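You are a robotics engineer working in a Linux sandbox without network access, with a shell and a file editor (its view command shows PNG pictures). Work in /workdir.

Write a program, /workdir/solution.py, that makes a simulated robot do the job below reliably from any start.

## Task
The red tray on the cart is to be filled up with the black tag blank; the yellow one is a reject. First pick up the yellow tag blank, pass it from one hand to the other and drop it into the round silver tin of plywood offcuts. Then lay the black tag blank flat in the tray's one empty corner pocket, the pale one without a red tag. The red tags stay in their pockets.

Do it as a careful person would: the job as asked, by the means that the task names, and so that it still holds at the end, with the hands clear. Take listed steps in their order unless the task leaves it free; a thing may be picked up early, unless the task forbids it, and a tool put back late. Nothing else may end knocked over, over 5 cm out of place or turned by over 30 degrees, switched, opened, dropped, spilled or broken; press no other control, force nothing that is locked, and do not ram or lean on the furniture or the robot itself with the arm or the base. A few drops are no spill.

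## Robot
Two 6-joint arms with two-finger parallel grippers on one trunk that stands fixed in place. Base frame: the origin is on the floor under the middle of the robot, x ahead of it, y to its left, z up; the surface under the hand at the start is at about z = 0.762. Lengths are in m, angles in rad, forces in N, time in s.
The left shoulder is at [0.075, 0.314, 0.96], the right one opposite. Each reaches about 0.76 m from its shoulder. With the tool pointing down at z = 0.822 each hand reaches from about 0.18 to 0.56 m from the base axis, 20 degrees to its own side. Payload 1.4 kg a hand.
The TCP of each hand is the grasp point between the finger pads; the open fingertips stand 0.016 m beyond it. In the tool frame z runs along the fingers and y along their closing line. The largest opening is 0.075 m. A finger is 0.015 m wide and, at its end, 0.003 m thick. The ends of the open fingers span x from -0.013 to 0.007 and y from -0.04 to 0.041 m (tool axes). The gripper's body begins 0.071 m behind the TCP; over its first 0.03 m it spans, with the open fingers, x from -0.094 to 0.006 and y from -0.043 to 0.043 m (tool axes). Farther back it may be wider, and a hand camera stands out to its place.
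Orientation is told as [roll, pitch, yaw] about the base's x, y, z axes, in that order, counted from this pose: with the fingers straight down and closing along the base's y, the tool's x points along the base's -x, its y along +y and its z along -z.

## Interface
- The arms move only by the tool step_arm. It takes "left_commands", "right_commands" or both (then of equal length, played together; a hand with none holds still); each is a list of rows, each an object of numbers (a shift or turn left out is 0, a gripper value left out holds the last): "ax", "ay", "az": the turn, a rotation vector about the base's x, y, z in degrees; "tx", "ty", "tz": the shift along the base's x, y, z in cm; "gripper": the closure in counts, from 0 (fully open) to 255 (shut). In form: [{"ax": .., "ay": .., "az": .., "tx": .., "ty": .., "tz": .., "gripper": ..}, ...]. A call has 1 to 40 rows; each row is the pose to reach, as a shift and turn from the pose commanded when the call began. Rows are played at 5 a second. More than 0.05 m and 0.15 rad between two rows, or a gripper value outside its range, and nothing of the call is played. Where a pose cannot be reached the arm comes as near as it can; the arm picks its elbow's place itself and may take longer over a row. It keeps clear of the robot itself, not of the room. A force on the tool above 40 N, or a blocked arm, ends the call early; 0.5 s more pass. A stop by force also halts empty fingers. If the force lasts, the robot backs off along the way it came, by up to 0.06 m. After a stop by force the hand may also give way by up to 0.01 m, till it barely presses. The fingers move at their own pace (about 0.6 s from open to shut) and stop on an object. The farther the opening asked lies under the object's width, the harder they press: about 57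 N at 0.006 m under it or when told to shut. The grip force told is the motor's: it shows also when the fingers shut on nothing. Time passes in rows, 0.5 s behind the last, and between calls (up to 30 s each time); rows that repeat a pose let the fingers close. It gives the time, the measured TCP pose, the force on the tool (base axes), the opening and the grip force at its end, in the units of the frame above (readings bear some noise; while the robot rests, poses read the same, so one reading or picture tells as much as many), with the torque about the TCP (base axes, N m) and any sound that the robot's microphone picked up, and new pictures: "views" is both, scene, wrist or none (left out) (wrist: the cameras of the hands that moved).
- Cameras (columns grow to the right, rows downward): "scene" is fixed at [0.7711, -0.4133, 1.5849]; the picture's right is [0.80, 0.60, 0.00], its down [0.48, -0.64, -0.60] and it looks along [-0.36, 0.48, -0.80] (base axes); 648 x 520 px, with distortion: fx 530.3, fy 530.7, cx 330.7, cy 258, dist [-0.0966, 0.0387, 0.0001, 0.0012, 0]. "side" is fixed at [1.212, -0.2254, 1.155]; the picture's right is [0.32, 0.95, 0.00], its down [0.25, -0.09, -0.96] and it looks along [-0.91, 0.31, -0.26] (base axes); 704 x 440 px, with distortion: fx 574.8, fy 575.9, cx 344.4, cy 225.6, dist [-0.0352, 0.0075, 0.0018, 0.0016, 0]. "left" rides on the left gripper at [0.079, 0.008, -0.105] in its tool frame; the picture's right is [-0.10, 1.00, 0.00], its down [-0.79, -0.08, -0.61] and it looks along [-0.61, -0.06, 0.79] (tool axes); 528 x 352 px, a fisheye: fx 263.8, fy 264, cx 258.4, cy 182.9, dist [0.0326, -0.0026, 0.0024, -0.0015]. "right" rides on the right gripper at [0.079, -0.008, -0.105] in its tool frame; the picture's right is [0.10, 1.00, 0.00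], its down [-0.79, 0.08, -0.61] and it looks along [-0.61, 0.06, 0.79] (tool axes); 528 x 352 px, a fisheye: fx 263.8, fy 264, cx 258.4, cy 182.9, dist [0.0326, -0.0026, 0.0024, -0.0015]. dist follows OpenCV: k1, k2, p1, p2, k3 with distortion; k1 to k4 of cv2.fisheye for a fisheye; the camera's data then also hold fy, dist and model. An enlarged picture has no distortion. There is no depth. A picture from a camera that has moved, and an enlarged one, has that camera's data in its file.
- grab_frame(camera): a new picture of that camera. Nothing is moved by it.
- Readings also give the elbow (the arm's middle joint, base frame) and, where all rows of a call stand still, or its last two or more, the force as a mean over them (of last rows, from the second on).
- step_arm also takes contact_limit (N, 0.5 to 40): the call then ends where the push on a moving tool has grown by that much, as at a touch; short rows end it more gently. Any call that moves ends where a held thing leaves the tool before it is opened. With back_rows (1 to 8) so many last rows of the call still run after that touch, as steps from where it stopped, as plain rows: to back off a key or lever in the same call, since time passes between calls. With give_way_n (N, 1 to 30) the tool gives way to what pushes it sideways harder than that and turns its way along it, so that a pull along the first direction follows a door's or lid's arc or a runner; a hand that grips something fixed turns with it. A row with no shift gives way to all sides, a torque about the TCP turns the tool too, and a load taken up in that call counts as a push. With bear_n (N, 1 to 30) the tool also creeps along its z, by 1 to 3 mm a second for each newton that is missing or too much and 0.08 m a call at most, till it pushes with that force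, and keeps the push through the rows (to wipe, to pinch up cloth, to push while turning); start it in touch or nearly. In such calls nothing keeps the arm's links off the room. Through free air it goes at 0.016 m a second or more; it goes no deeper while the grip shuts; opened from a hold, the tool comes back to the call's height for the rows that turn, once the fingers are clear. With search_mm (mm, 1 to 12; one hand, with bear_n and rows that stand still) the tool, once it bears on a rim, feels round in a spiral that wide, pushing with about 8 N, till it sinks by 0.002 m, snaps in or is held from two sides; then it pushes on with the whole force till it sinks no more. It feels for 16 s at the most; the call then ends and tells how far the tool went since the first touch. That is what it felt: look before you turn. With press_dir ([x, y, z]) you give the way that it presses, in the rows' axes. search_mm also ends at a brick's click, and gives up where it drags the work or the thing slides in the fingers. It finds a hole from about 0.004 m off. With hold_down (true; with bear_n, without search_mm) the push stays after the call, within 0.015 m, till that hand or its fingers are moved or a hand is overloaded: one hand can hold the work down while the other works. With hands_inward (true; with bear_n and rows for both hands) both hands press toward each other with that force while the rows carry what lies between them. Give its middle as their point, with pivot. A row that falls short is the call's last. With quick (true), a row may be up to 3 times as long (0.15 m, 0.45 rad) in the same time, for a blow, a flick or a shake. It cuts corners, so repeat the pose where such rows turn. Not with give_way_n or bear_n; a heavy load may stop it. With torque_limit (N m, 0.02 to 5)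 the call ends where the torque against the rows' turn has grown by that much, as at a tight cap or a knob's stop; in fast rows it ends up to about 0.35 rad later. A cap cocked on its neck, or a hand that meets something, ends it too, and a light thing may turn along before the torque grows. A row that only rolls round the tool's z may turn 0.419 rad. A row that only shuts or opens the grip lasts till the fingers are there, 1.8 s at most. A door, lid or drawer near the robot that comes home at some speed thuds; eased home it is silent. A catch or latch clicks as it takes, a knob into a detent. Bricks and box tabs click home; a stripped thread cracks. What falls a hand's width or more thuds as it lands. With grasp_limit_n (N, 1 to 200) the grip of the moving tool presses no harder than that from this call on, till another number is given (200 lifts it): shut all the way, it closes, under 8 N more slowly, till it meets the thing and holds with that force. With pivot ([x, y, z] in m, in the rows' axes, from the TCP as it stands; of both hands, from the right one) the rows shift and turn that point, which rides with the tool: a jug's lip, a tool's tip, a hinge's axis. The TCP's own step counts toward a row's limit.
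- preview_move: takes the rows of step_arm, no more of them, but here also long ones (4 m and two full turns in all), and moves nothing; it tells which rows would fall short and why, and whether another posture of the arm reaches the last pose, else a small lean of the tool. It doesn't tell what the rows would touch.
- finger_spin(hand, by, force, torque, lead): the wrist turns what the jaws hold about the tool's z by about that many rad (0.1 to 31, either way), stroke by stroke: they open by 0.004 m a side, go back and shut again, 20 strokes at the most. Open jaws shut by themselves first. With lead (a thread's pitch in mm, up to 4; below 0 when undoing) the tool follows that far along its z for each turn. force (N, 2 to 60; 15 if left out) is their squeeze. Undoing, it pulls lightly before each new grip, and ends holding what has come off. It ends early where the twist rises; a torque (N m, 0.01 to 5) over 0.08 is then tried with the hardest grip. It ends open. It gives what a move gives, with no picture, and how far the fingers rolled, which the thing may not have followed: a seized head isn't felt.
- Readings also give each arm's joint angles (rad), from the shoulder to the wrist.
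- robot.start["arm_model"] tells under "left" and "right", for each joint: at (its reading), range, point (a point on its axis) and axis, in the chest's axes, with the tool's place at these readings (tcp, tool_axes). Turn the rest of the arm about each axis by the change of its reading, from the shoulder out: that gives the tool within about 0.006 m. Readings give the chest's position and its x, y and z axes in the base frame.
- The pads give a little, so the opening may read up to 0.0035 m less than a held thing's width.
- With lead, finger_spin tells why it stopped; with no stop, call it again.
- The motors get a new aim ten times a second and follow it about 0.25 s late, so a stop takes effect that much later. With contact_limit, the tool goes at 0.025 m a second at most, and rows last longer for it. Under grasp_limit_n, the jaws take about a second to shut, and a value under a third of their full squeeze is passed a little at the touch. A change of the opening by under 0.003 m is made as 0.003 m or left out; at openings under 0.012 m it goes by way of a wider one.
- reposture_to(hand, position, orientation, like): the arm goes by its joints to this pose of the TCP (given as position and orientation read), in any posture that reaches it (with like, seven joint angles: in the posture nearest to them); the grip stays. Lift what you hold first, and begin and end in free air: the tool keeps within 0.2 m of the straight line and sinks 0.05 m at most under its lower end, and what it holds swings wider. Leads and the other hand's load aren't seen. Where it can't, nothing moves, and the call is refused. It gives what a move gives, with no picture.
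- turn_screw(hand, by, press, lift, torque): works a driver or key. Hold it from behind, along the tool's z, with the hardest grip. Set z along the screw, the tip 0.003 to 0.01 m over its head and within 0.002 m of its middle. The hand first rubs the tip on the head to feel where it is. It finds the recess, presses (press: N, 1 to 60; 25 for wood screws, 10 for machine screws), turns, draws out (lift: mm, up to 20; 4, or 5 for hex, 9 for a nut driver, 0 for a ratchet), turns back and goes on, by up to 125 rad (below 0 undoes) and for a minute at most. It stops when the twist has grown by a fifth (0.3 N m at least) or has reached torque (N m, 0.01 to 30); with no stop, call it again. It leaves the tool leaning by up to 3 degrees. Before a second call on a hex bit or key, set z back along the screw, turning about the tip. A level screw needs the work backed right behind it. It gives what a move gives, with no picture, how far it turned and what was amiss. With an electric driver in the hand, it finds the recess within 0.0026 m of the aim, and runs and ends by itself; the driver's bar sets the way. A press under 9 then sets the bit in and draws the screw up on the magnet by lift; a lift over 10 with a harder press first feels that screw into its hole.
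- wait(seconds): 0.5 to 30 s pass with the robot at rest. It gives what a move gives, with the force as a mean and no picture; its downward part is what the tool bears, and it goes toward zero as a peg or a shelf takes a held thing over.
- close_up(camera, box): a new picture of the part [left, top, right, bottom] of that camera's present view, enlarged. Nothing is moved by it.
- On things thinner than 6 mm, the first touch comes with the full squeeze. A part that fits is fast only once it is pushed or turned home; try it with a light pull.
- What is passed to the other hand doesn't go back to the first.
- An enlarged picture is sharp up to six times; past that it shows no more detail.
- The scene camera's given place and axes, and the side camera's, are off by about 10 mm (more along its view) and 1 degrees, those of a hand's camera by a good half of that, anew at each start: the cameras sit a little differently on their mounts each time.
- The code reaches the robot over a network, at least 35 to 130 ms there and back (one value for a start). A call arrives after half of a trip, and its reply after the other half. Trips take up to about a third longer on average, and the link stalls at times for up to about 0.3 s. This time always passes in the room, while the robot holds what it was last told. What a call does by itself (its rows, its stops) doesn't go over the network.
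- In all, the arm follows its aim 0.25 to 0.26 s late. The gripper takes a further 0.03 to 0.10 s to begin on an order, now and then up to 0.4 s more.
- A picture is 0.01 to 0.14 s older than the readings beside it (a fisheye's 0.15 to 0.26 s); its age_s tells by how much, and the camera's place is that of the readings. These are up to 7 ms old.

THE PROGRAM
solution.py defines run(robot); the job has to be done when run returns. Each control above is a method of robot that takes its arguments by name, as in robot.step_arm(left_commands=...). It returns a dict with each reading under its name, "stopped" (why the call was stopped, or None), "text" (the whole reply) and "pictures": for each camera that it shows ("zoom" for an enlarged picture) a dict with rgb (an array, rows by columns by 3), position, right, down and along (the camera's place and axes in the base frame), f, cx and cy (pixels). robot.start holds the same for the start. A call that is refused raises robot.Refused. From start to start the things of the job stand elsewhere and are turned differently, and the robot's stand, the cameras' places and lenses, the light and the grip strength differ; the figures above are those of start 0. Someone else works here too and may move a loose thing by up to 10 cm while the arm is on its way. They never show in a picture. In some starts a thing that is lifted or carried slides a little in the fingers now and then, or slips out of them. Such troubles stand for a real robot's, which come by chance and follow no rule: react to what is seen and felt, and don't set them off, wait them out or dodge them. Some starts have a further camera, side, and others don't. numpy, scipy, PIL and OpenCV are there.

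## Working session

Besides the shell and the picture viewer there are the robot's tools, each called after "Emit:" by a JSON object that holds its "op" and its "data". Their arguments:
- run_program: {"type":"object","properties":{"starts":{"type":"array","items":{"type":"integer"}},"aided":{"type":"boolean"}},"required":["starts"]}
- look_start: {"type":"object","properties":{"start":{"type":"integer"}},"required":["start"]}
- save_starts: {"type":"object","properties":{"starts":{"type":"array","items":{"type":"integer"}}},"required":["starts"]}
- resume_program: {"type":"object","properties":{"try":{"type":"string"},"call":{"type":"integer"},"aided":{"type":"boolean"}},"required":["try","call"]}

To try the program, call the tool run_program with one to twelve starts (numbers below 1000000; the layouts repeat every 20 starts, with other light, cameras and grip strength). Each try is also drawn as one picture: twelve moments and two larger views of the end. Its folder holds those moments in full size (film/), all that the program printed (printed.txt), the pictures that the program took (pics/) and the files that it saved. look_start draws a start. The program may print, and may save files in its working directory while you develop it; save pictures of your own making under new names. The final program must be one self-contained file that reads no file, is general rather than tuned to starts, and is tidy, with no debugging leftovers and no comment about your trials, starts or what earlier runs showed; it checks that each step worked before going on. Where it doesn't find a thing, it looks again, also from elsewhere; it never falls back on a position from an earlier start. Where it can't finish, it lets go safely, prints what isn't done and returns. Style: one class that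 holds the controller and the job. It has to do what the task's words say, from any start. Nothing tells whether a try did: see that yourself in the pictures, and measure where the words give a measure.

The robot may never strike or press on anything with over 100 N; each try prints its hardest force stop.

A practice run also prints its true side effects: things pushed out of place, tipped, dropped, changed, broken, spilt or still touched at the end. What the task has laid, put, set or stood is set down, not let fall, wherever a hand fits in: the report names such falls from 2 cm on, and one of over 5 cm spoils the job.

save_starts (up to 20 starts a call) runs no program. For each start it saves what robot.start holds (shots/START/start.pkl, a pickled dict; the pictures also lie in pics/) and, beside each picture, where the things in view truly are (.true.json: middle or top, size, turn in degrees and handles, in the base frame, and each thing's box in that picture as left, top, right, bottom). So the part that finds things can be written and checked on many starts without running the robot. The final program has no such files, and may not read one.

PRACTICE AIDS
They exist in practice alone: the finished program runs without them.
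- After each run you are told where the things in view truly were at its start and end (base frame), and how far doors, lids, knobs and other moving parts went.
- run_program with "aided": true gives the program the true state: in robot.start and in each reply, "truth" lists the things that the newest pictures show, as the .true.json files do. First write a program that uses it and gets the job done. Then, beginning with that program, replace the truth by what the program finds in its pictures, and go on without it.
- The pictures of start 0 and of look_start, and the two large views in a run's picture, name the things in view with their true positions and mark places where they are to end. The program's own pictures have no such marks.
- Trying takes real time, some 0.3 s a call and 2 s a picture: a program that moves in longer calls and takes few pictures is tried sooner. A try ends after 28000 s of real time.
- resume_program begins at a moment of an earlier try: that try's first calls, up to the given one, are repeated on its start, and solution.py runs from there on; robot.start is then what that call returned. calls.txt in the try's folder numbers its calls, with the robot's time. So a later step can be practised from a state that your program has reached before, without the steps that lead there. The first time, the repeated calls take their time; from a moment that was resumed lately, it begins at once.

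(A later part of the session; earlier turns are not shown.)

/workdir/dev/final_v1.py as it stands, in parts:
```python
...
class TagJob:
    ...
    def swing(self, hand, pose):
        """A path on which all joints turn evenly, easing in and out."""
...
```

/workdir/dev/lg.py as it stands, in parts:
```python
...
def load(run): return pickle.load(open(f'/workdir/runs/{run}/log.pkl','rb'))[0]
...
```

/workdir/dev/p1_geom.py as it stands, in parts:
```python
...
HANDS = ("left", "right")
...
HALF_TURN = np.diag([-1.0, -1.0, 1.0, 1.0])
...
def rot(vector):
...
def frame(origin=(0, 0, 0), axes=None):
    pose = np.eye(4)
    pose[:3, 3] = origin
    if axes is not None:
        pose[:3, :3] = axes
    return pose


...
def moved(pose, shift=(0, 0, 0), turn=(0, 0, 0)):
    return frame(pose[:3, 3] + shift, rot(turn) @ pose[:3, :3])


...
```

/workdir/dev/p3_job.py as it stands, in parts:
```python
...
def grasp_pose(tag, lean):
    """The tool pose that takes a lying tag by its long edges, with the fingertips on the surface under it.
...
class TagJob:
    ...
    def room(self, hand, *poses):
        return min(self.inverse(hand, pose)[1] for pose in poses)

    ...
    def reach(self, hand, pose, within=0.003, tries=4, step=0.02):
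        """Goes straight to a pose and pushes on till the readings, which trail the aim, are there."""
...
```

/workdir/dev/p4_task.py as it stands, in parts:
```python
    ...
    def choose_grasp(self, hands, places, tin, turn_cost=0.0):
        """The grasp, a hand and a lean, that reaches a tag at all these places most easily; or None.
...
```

View /workdir/dev/v.png

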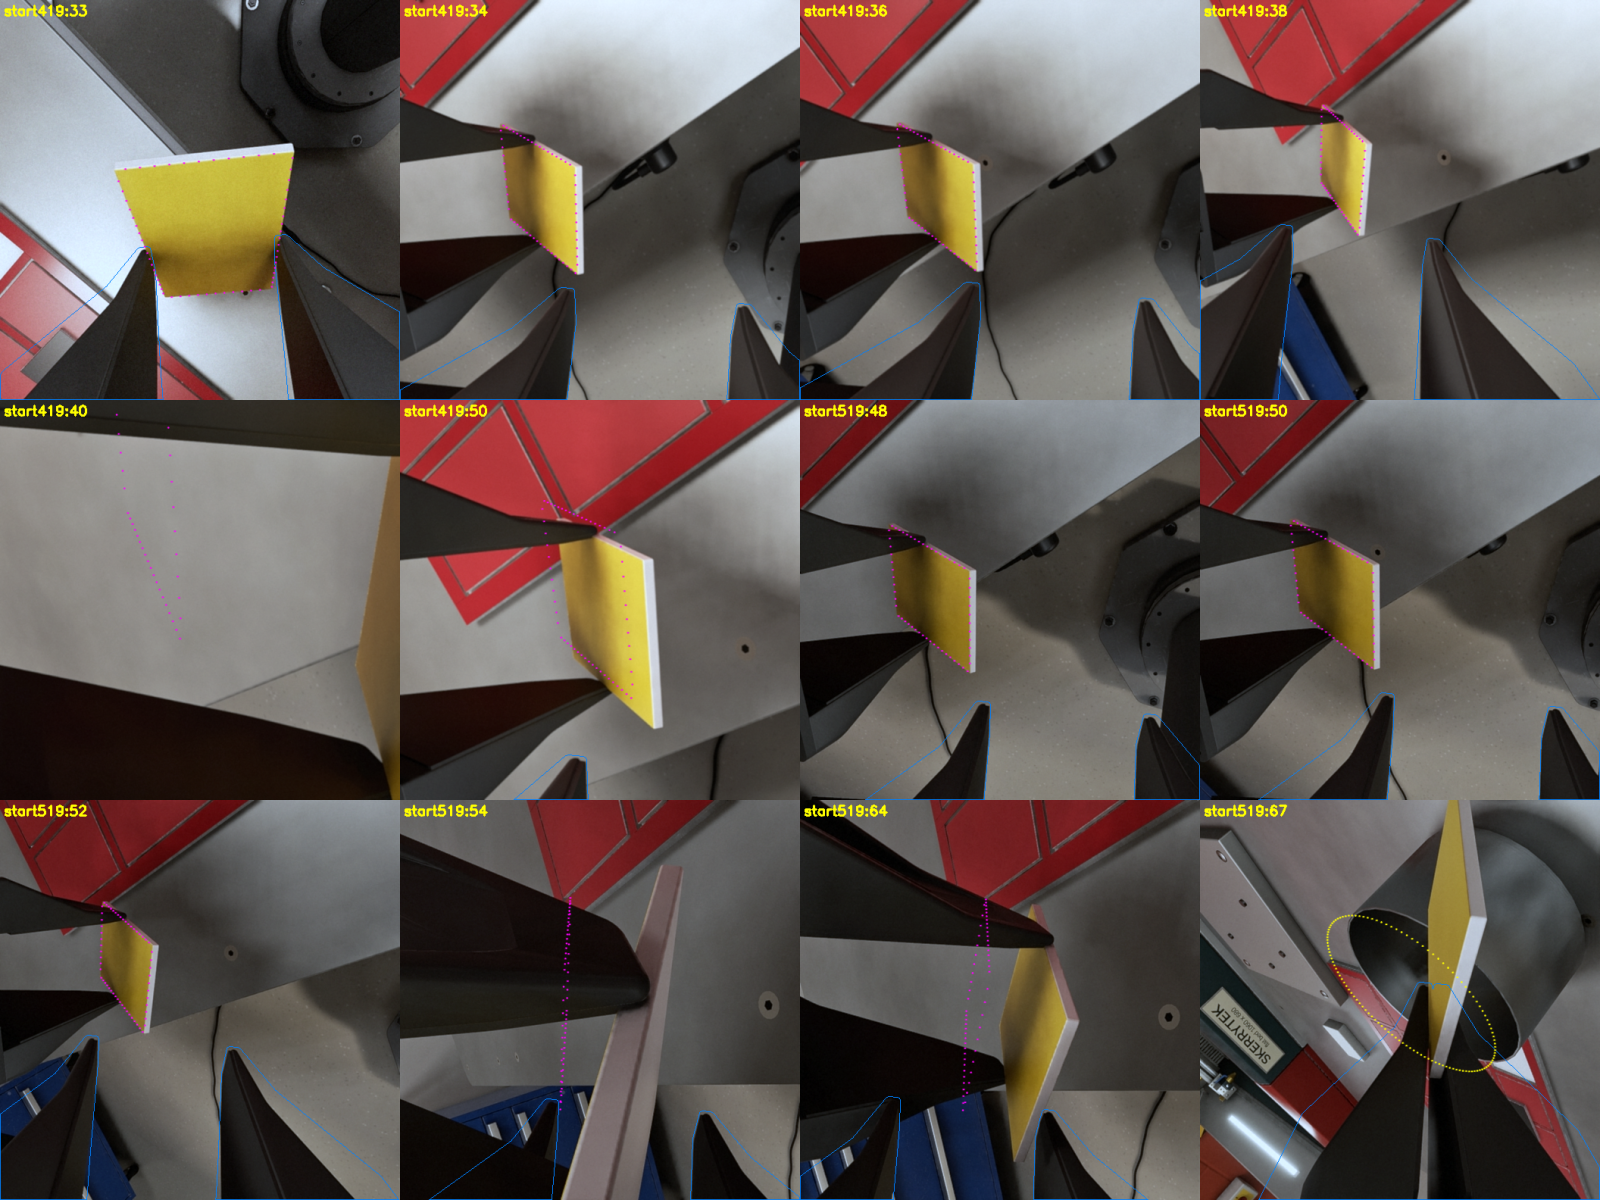

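```bash
cd /workdir
python3 - <<'E'
import glob,re,json,numpy as np
true={}
for s in range(20):
    for f in glob.glob(f'shots/{s}/pics/*.true.json')+glob.glob(f'shots/{s}/*.true.json'):
        J=json.load(open(f)); J=J if isinstance(J,list) else J.get('things',J)
        for t in J:
            if isinstance(t,dict) and t.get('name')=='yellow tag blank': true[s]=t
print(true[0])
rows={}
import pickle
for d in sorted(glob.glob('runs/0[12]*')):
    try: L=pickle.load(open(d+'/log.pkl','rb'))[0]
    except: continue
    n=int(d.split('start')[1]);lay=n%20
    tags=[]
    for a,k,s in L:
        if a and a[0]=='gripped':break
        if a and a[0]=='  tag' and a[1]=='yellow' and a[5] : tags.append(k['tag'])
    if len(tags)<2: continue
    dd=(tags[-1][:2,3]-tags[0][:2,3])*100
    yaw=lambda T:np.degrees(np.arctan2(T[1,0],T[0,0]))
    rows.setdefault(lay,[]).append((d[5:8],n,dd.round(0).tolist(),round((yaw(tags[-1])-yaw(tags[0])+90)%180-90)))
for lay in sorted(rows):
    t=true.get(lay,{});m=t.get('middle',[0,0,0])
    mv=[r for r in rows[lay] if np.hypot(*r[2])>2.5]
    print(lay,m[:2],t.get('turn_deg',t.get('turn')),'r=%.3f'%np.hypot(m[0]-.075,m[1]-.314),len(rows[lay]),'moved',mv)
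E
```

```text
{'name': 'yellow tag blank', 'centre': [0.538, 0.376, 0.764], 'size': [0.074, 0.046, 0.003], 'yaw': 152.0, 'tilt': 0, 'foot_top_z': [0.762, 0.765], 'box': [200, 214, 234, 245]}
0 [0, 0] None r=0.323 4 moved [('013', 0, [5.0, 3.0], -1), ('024', 200, [7.0, -2.0], 0)]
1 [0, 0] None r=0.323 5 moved [('011', 1, [-2.0, -5.0], 3), ('020', 101, [4.0, -9.0], 0)]
2 [0, 0] None r=0.323 5 moved [('021', 122, [4.0, 7.0], 2)]
3 [0, 0] None r=0.323 4 moved []
4 [0, 0] None r=0.323 4 moved [('014', 4, [-1.0, -7.0], -1)]
5 [0, 0] None r=0.323 5 moved [('020', 105, [4.0, -9.0], 1)]
6 [0, 0] None r=0.323 3 moved [('020', 106, [8.0, -2.0], 1)]
7 [0, 0] None r=0.323 5 moved []
8 [0, 0] None r=0.323 4 moved []
9 [0, 0] None r=0.323 3 moved []
10 [0, 0] None r=0.323 3 moved [('024', 210, [6.0, 7.0], 1)]
11 [0, 0] None r=0.323 2 moved [('020', 111, [0.0, -7.0], 1)]
12 [0, 0] None r=0.323 4 moved []
13 [0, 0] None r=0.323 4 moved []
14 [0, 0] None r=0.323 2 moved []
15 [0, 0] None r=0.323 3 moved [('016', 35, [5.0, -5.0], 4)]
16 [0, 0] None r=0.323 3 moved []
17 [0, 0] None r=0.323 6 moved [('017', 17, [-3.0, -1.0], -1), ('018', 57, [-5.0, -2.0], -1)]
18 [0, 0] None r=0.323 3 moved [('022', 118, [-6.0, 6.0], 3)]
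19 [0, 0] None r=0.323 20 moved [('019', 59, [0.0, 6.0], 8), ('028', 399, [5.0, 6.0], 5), ('029', 419, [7.0, -3.0], 0), ('029', 459, [6.0, -1.0], -2), ('029', 479, [8.0, -0.0], -5), ('029', 519, [6.0, -2.0], 0)]
```

```bash
cd /workdir/dev && sed -n '/def __init__/,/def forward/p' p3_job.py; cat > fake.py <<'E'
import pickle,glob,json,numpy as np
def load(extra=()):
    ns={}
    exec(''.join(open('/workdir/dev/'+f).read() for f in ('p1_geom.py','p3_job.py','p4_task.py')+tuple(extra)),ns)
    return ns
class R: pass
def job(ns,s):
    r=R();r.start=pickle.load(open(f'/workdir/shots/{s}/start.pkl','rb'));j=ns['TagJob'](r)
    T={}
    for f in glob.glob(f'/workdir/shots/{s}/**/*.true.json',recursive=True):
        J=json.load(open(f)); J=J if isinstance(J,list) else J.get('things',J)
        for t in J: T[t['name']]=t
    j.tin=ns['lying'](*T['offcut tin']['centre'][:2],0.832)
    b=T['black tag blank']['centre'];j.tray=ns['lying'](b[0]+0.07,b[1],0.769,np.pi/2)
    y=T['yellow tag blank'];j.yellow=ns['lying'](*y['centre'][:2],0.765,np.radians(y['yaw']))
    return j,T
E
cat > t24.py <<'E'
from fake import *
from multiprocessing import Pool
ns=load();globals().update({k:v for k,v in ns.items() if not k.startswith('__')})
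def f(s):
    j,T=job(ns,s);out=[]
    for d,a in [(0,0)]+[(d,a) for d in (0.06,0.095) for a in range(0,360,30)]:
        tag=moved(j.yellow,rot(Z*np.radians(a))@X*d)
        c=j.choose_grasp(HANDS,[tag],j.tin)
        out.append('  --' if not c else '%s%3d'%(c[0][0][0] if c[0][0]!='left' else ' ',round(np.degrees(c[0][1]))))
    p=j.yellow[:2,3]-(0.075,0.314)
    return '%2d r=%.2f rel=%4d tray y %.2f x %.2f| %s | %s | %s'%(s,np.hypot(*p),(T['yellow tag blank']['yaw']-np.degrees(np.arctan2(p[1],p[0]))+90)%180-90,j.tray[1,3],j.tray[0,3],out[0],''.join(out[1:13]),''.join(out[13:]))
with Pool(4) as p: print('\n'.join(p.map(f,range(20))))
E
nproc; time python3 t24.py
```

```text
    def __init__(self, robot):
        self.robot = robot
        self.state = robot.start
        self.lenses = robot.start["pictures"]
        self.gains = {name: white_gains(picture["rgb"]) for name, picture in self.lenses.items()}
        self.aim = {hand: self.tool(hand) for hand in HANDS}
        self.mount = {hand: inv(self.tool(hand)) @ camera_pose(self.lenses[hand]) for hand in HANDS}
        self.mount_error = {hand: np.eye(4) for hand in HANDS}
        self.chain = {hand: self.read_chain(hand) for hand in HANDS}
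        self.tray = self.corner = self.tin = None

    # ------------------------------------------------------------ readings and kinematics

    def tool(self, hand):
        axes = Rotation.from_euler("xyz", self.state[hand + "_orientation"]).as_matrix() @ DOWN
        return frame(self.state[hand + "_position"], axes)

    def joints(self, hand):
        return np.array(self.state[hand + "_joint angles"])[JOINTS]

    def opening(self, hand):
        return self.state[hand + "_grip_width"]

    def read_chain(self, hand):
        model = self.robot.start["arm_model"][hand]
        chest = frame(self.state["chest position"], np.transpose(self.state["chest axes"]))
        chain = {key: np.array(model[key])[JOINTS] for key in ("at", "range", "point", "axis")}
        chain["point"] = apply(chest, chain["point"])
        chain["axis"] = np.array([unit(chest[:3, :3] @ axis) for axis in chain["axis"]])
        chain["tool"] = chest @ frame(model["tcp"], Rotation.from_matrix(np.transpose(model["tool_axes"])).as_matrix())
        return chain

    def forward(self, hand, joints):
2
 0 r=0.47 rel= -35 tray y 0.14 x 0.52|    0 |   20  20  15   5   0   0   0   0   0   0  10  15 |   30  30  20  10   0   0   0   0   0   0  15  25
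 1 r=0.37 rel=  52 tray y 0.10 x 0.43|    0 |    0   0   0   0   0   0   0   0   0   0   0   0 |    0   0   0   0   0   0   0   0   0   0   0   0
 2 r=0.20 rel= -79 tray y -0.03 x 0.47|    0 |    0   0   0   0   0   0   0   0   0   0   0   0 |    0   0   0   0   0   0   0   0   0   0   0   0
 3 r=0.33 rel=  22 tray y 0.26 x 0.52|    0 |    0   0   0   0   0   0   0   0   0   0   0   0 |    0   0   0   0   0   0   0   0   0   0   0   0
 4 r=0.38 rel=  -3 tray y 0.22 x 0.52|    0 |    0   0   0   0   0   0   0   0   0   0   0   0 |    5  10   5   0   0   0   0   0   0   0   0   0
 5 r=0.36 rel= -39 tray y 0.05 x 0.51|    0 |    0   0   0   0   0   0   0   0   0   0   0   0 |    0   0   0   0   0   0   0   0   0   0   0   0
 6 r=0.29 rel=  35 tray y 0.05 x 0.46|    0 |    0   0   0   0   0   0   0   0   0   0   0   0 |    0   0   0   0   0   0   0   0   0   0   0   0
 7 r=0.45 rel= -45 tray y 0.14 x 0.52|    0 |   15  15  10   5   0   0   0   0   0   0   0  10 |   25  25  20  10   0   0   0   0   0   0   5  15
 8 r=0.35 rel=  14 tray y 0.10 x 0.45|    0 |    0   0   0   0   0   0   0   0   0   0   0   0 |    0   0   0   0   0   0   0   0   0   0   0   0
 9 r=0.29 rel=  27 tray y 0.10 x 0.52|    0 |    0   0   0   0   0   0   0   0   0   0   0   0 |    0   0   0   0   0   0   0   0   0   0   0   0
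10 r=0.36 rel= -57 tray y -0.11 x 0.52|    0 |    0   0   0   0   0   0   0   0   0   0   0   0 |    0   0   0   0   0   0   0   0   0   0   0   0
11 r=0.28 rel=   1 tray y -0.06 x 0.52|    0 |    0   0   0   0   0   0   0   0   0   0   0   0 |    0   0   0   0   0   0   0   0   0   0   0   0
12 r=0.39 rel=  20 tray y -0.03 x 0.52|    0 |    0   0   0   0   0   0   0   0   0   0   0   0 |   10   5   0   0   0   0   0   0   0   0   0   5
13 r=0.51 rel= -18 tray y 0.25 x 0.52|   15 |   25  30  30  25  20  10   5   0   5  10  15  20 |   --  --  --  30  20  10   0   0   0   5  15  25
14 r=0.26 rel= -73 tray y 0.17 x 0.52|    0 |    0   0   0   0   0   0   0   0   0   0   0   0 |    0   0   0   0   0   0   0   0   0   0   0   0
15 r=0.39 rel=  51 tray y 0.10 x 0.48|    0 |    0   0   0   0   0   0   0   0   0   0   0   0 |    5   5   0   0   0   0   0   0   0   0   0   0
16 r=0.41 rel=  56 tray y -0.04 x 0.52|    0 |    0   0   0   0   0   0   0   0   0   0   0   0 |   10   5   0   0   0   0   0   0   0   0   0  10
17 r=0.50 rel=  40 tray y 0.28 x 0.57|   10 |   30  30  25  20  10   5   0   0   0   5  15  25 |   --  --  --  25  10   0   0   0   0   0  15  30
18 r=0.31 rel= -27 tray y 0.21 x 0.47|    0 |    0   0   0   0   0   0   0   0   0   0   0   0 |    0   0   0   0   0   0   0   0   0   0   0   0
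19 r=0.48 rel= -32 tray y -0.01 x 0.62|    5 |   20  20  15   5   0   0   0   0   0  10  15  20 |   30  30  20   5   0   0   0   0   0  10  20  30
real	2m30.430s
user	4m54.048s
sys	0m0.579s
```

```bash
cd /workdir
cat > dev/t25.py <<'E'
import glob,re,pickle,sys,numpy as np
rows=[]
for d in sorted(glob.glob('/workdir/runs/'+sys.argv[1]+'*')):
    try: L=pickle.load(open(d+'/log.pkl','rb'))[0]
    except: continue
    lean=None;P=[];ref=None
    for a,k,s in L:
        if not a: continue
        if a[0]=='grasp' and ref is None: lean=a[1][-1]
        if a[0]=='  tag' and a[2]=='fixed' and ref is None: ref=np.array(s['left_position']);f0=np.array(s['left_wrist_force'])
        if a[0] in('pinch view','before','pinched') and ref is not None and len(P)<5:
            P.append(round(1000*float(np.linalg.norm(np.array(s['left_position'])-ref)),1))
            if a[0]=='pinched':break
    if P: rows.append((round(np.degrees(lean)),max(P[:-1]),d.split('/')[-1],P))
rows.sort()
for l in sorted({r[0] for r in rows}):
    R=[r for r in rows if r[0]==l];print(l,len(R),[r[2:] for r in R[-3:]])
E
python3 dev/t25.py '0[12]'
```

```text
0 59 [('017_start46', [1.4, 1.4, 1.4, 1.4, 1.3]), ('020_start104', [1.0, 1.0, 1.2, 1.4, 1.2]), ('014_start2', [1.6, 1.6, 1.7, 1.9, 1.9])]
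5 15 [('028_start379', [0.9, 1.0, 1.1, 1.3, 1.3]), ('029_start339', [0.7, 1.1, 1.2, 1.3, 1.2]), ('029_start319', [0.9, 1.0, 1.2, 1.4, 1.3])]
10 3 [('024_start217', [0.4, 0.5, 0.5, 0.7, 0.5]), ('014_start17', [0.6, 0.7, 0.8, 0.9, 0.9]), ('022_start117', [0.8, 0.9, 0.9, 1.3, 1.1])]
15 6 [('018_start53', [0.8, 0.8, 0.9, 0.7, 0.7]), ('016_start33', [0.6, 0.8, 0.9, 1.1, 1.2]), ('022_start113', [0.8, 1.9, 2.2, 1.9, 2.1])]
20 4 [('028_start399', [2.4, 14.1, 2.2, 2.6, 2.6]), ('024_start200', [5.5, 17.5, 1.7, 0.8, 0.9]), ('013_start0', [3.9, 18.9, 2.4, 2.5, 2.2])]
25 3 [('029_start479', [17.4, 41.7, 8.3, 4.4, 4.2]), ('029_start419', [15.2, 39.9, 83.1, 11.3, 11.0]), ('029_start519', [17.3, 41.6, 86.6, 22.1, 19.5])]
```

```bash
cd /workdir/dev
cat > t26.py <<'E'
from fake import *
ns=load();globals().update({k:v for k,v in ns.items() if not k.startswith('__')})
for s in (13,17,0,19):
    j,T=job(ns,s);out=[]
    for a in (-30,0,30,60):
        tag=moved(j.yellow,rot(Z*np.radians(a))@X*0.1)
        if tag[:2,0]@(tag[:2,3]-(0.075,0.314))>0: tag=tag@HALF_TURN
        row=[]
        for off in (0,0.015):
            ok=[l for l in range(20,56,5) if j.room('left',*[moved(grasp_pose(tag@frame(X*off),np.radians(l)),Z*u) for u in (0,0.045)])>0.03]
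            row.append(ok[0] if ok else None)
        out.append((a,tag[:2,3].round(2).tolist(),row))
    print(s,out)
import pickle,glob
F={}
for d in sorted(glob.glob('/workdir/runs/02[0248]_*')):
    L=pickle.load(open(d+'/log.pkl','rb'))[0]
    for a,k,s in L:
        if a and a[0] in('gripped','pinched','before','release'): F.setdefault(a[0],[]).append(s['right_finger_force'] if a[0]!='gripped' else max(s['left_finger_force'],s['right_finger_force']))
for k,v in F.items(): print(k,min(v),max(v))
E
python3 t26.py; cat inject.py
```

```text
13 [(-30, [0.59, 0.55], [25, 25]), (0, [0.6, 0.6], [35, 30]), (30, [0.59, 0.65], [40, 35]), (60, [0.55, 0.69], [35, 35])]
17 [(-30, [0.61, 0.47], [30, 30]), (0, [0.63, 0.52], [40, 35]), (30, [0.61, 0.57], [40, 35]), (60, [0.58, 0.6], [35, 30])]
0 [(-30, [0.62, 0.33], [25, 20]), (0, [0.64, 0.38], [30, 25]), (30, [0.62, 0.43], [30, 25]), (60, [0.59, 0.46], [20, 20])]
19 [(-30, [0.64, 0.2], [30, 25]), (0, [0.65, 0.25], [30, 30]), (30, [0.64, 0.3], [30, 25]), (60, [0.6, 0.33], [20, 20])]
gripped 49.1 60.0
before 0.0 0.2
pinched 50.0 60.0
release 49.5 60.7


# ---- fault injection (dev only)
import os
_S = int(os.getcwd().split('start')[-1])
_F = {41: ('off', (0, .003, 0)), 42: ('off', (.004, 0, 0)), 43: ('off', (-.003, -.003, .06)), 44: ('slipb', 2), 45: ('slipy', 'meet'),
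      46: ('slipt', 0), 48: ('off', (0, -.006, 0)), 49: ('slipb', 3), 51: ('slipy', 'rise'), 125: ('off', (.002, 0, 0)), 129: ('off', (.0023, 0, 0)), 121: ('off', (.0022, 0, 0)), 127: ('off', (.0024, 0, 0)), 122: ('off', (-.0017, 0, 0)), 128: ('off', (0.0021, .0, 0))}.get(_S, (None, None))
_n = {'c': 0}
def _slip(self, hand):
    DBG('INJECT slip'); self.grip(hand, self.opening(hand) + 0.012, 3); self.grip(hand, 0, 4)
_carry, _pocket, _inhand, _travel, _hover, _rise = TagJob.carry_to_pocket, TagJob.pocket, TagJob.in_hand, TagJob.travel, TagJob.hover, TagJob.rise
def _c(self, *a):
    _n['c'] += 1; _n['in'] = _n['c'] == 1; _n['k'] = 0
    try: return _carry(self, *a)
    finally: _n['in'] = False
def _p(self, tray, like):
    p = _pocket(self, tray, like)
    return p @ lying(_F[1][0], _F[1][1], 0, _F[1][2]) if _F[0] == 'off' and _n.get('in') else p
def _i(self, hand, colour, held, trusted=True):
    if _F[0] == 'slipb' and _n.get('in'):
        _n['k'] += 1
        if _n['k'] == _F[1] + 1: _slip(self, hand)
    if _F == ('slipy', 'meet') and colour == 'yellow' and trusted and not _n.get('done'):
        _n['done'] = 1; _slip(self, hand)
    return _inhand(self, hand, colour, held, trusted)
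def _r(self, hand, height=0.89):
    _rise(self, hand, height)
    if not _n.get('done') and ((_F == ('slipy', 'rise') and height == 0.87) or (_F[0] == 'slipt' and height == 0.93)):
        _n['done'] = 1; _slip(self, hand)
TagJob.carry_to_pocket, TagJob.pocket, TagJob.in_hand, TagJob.rise = _c, _p, _i, _r
```

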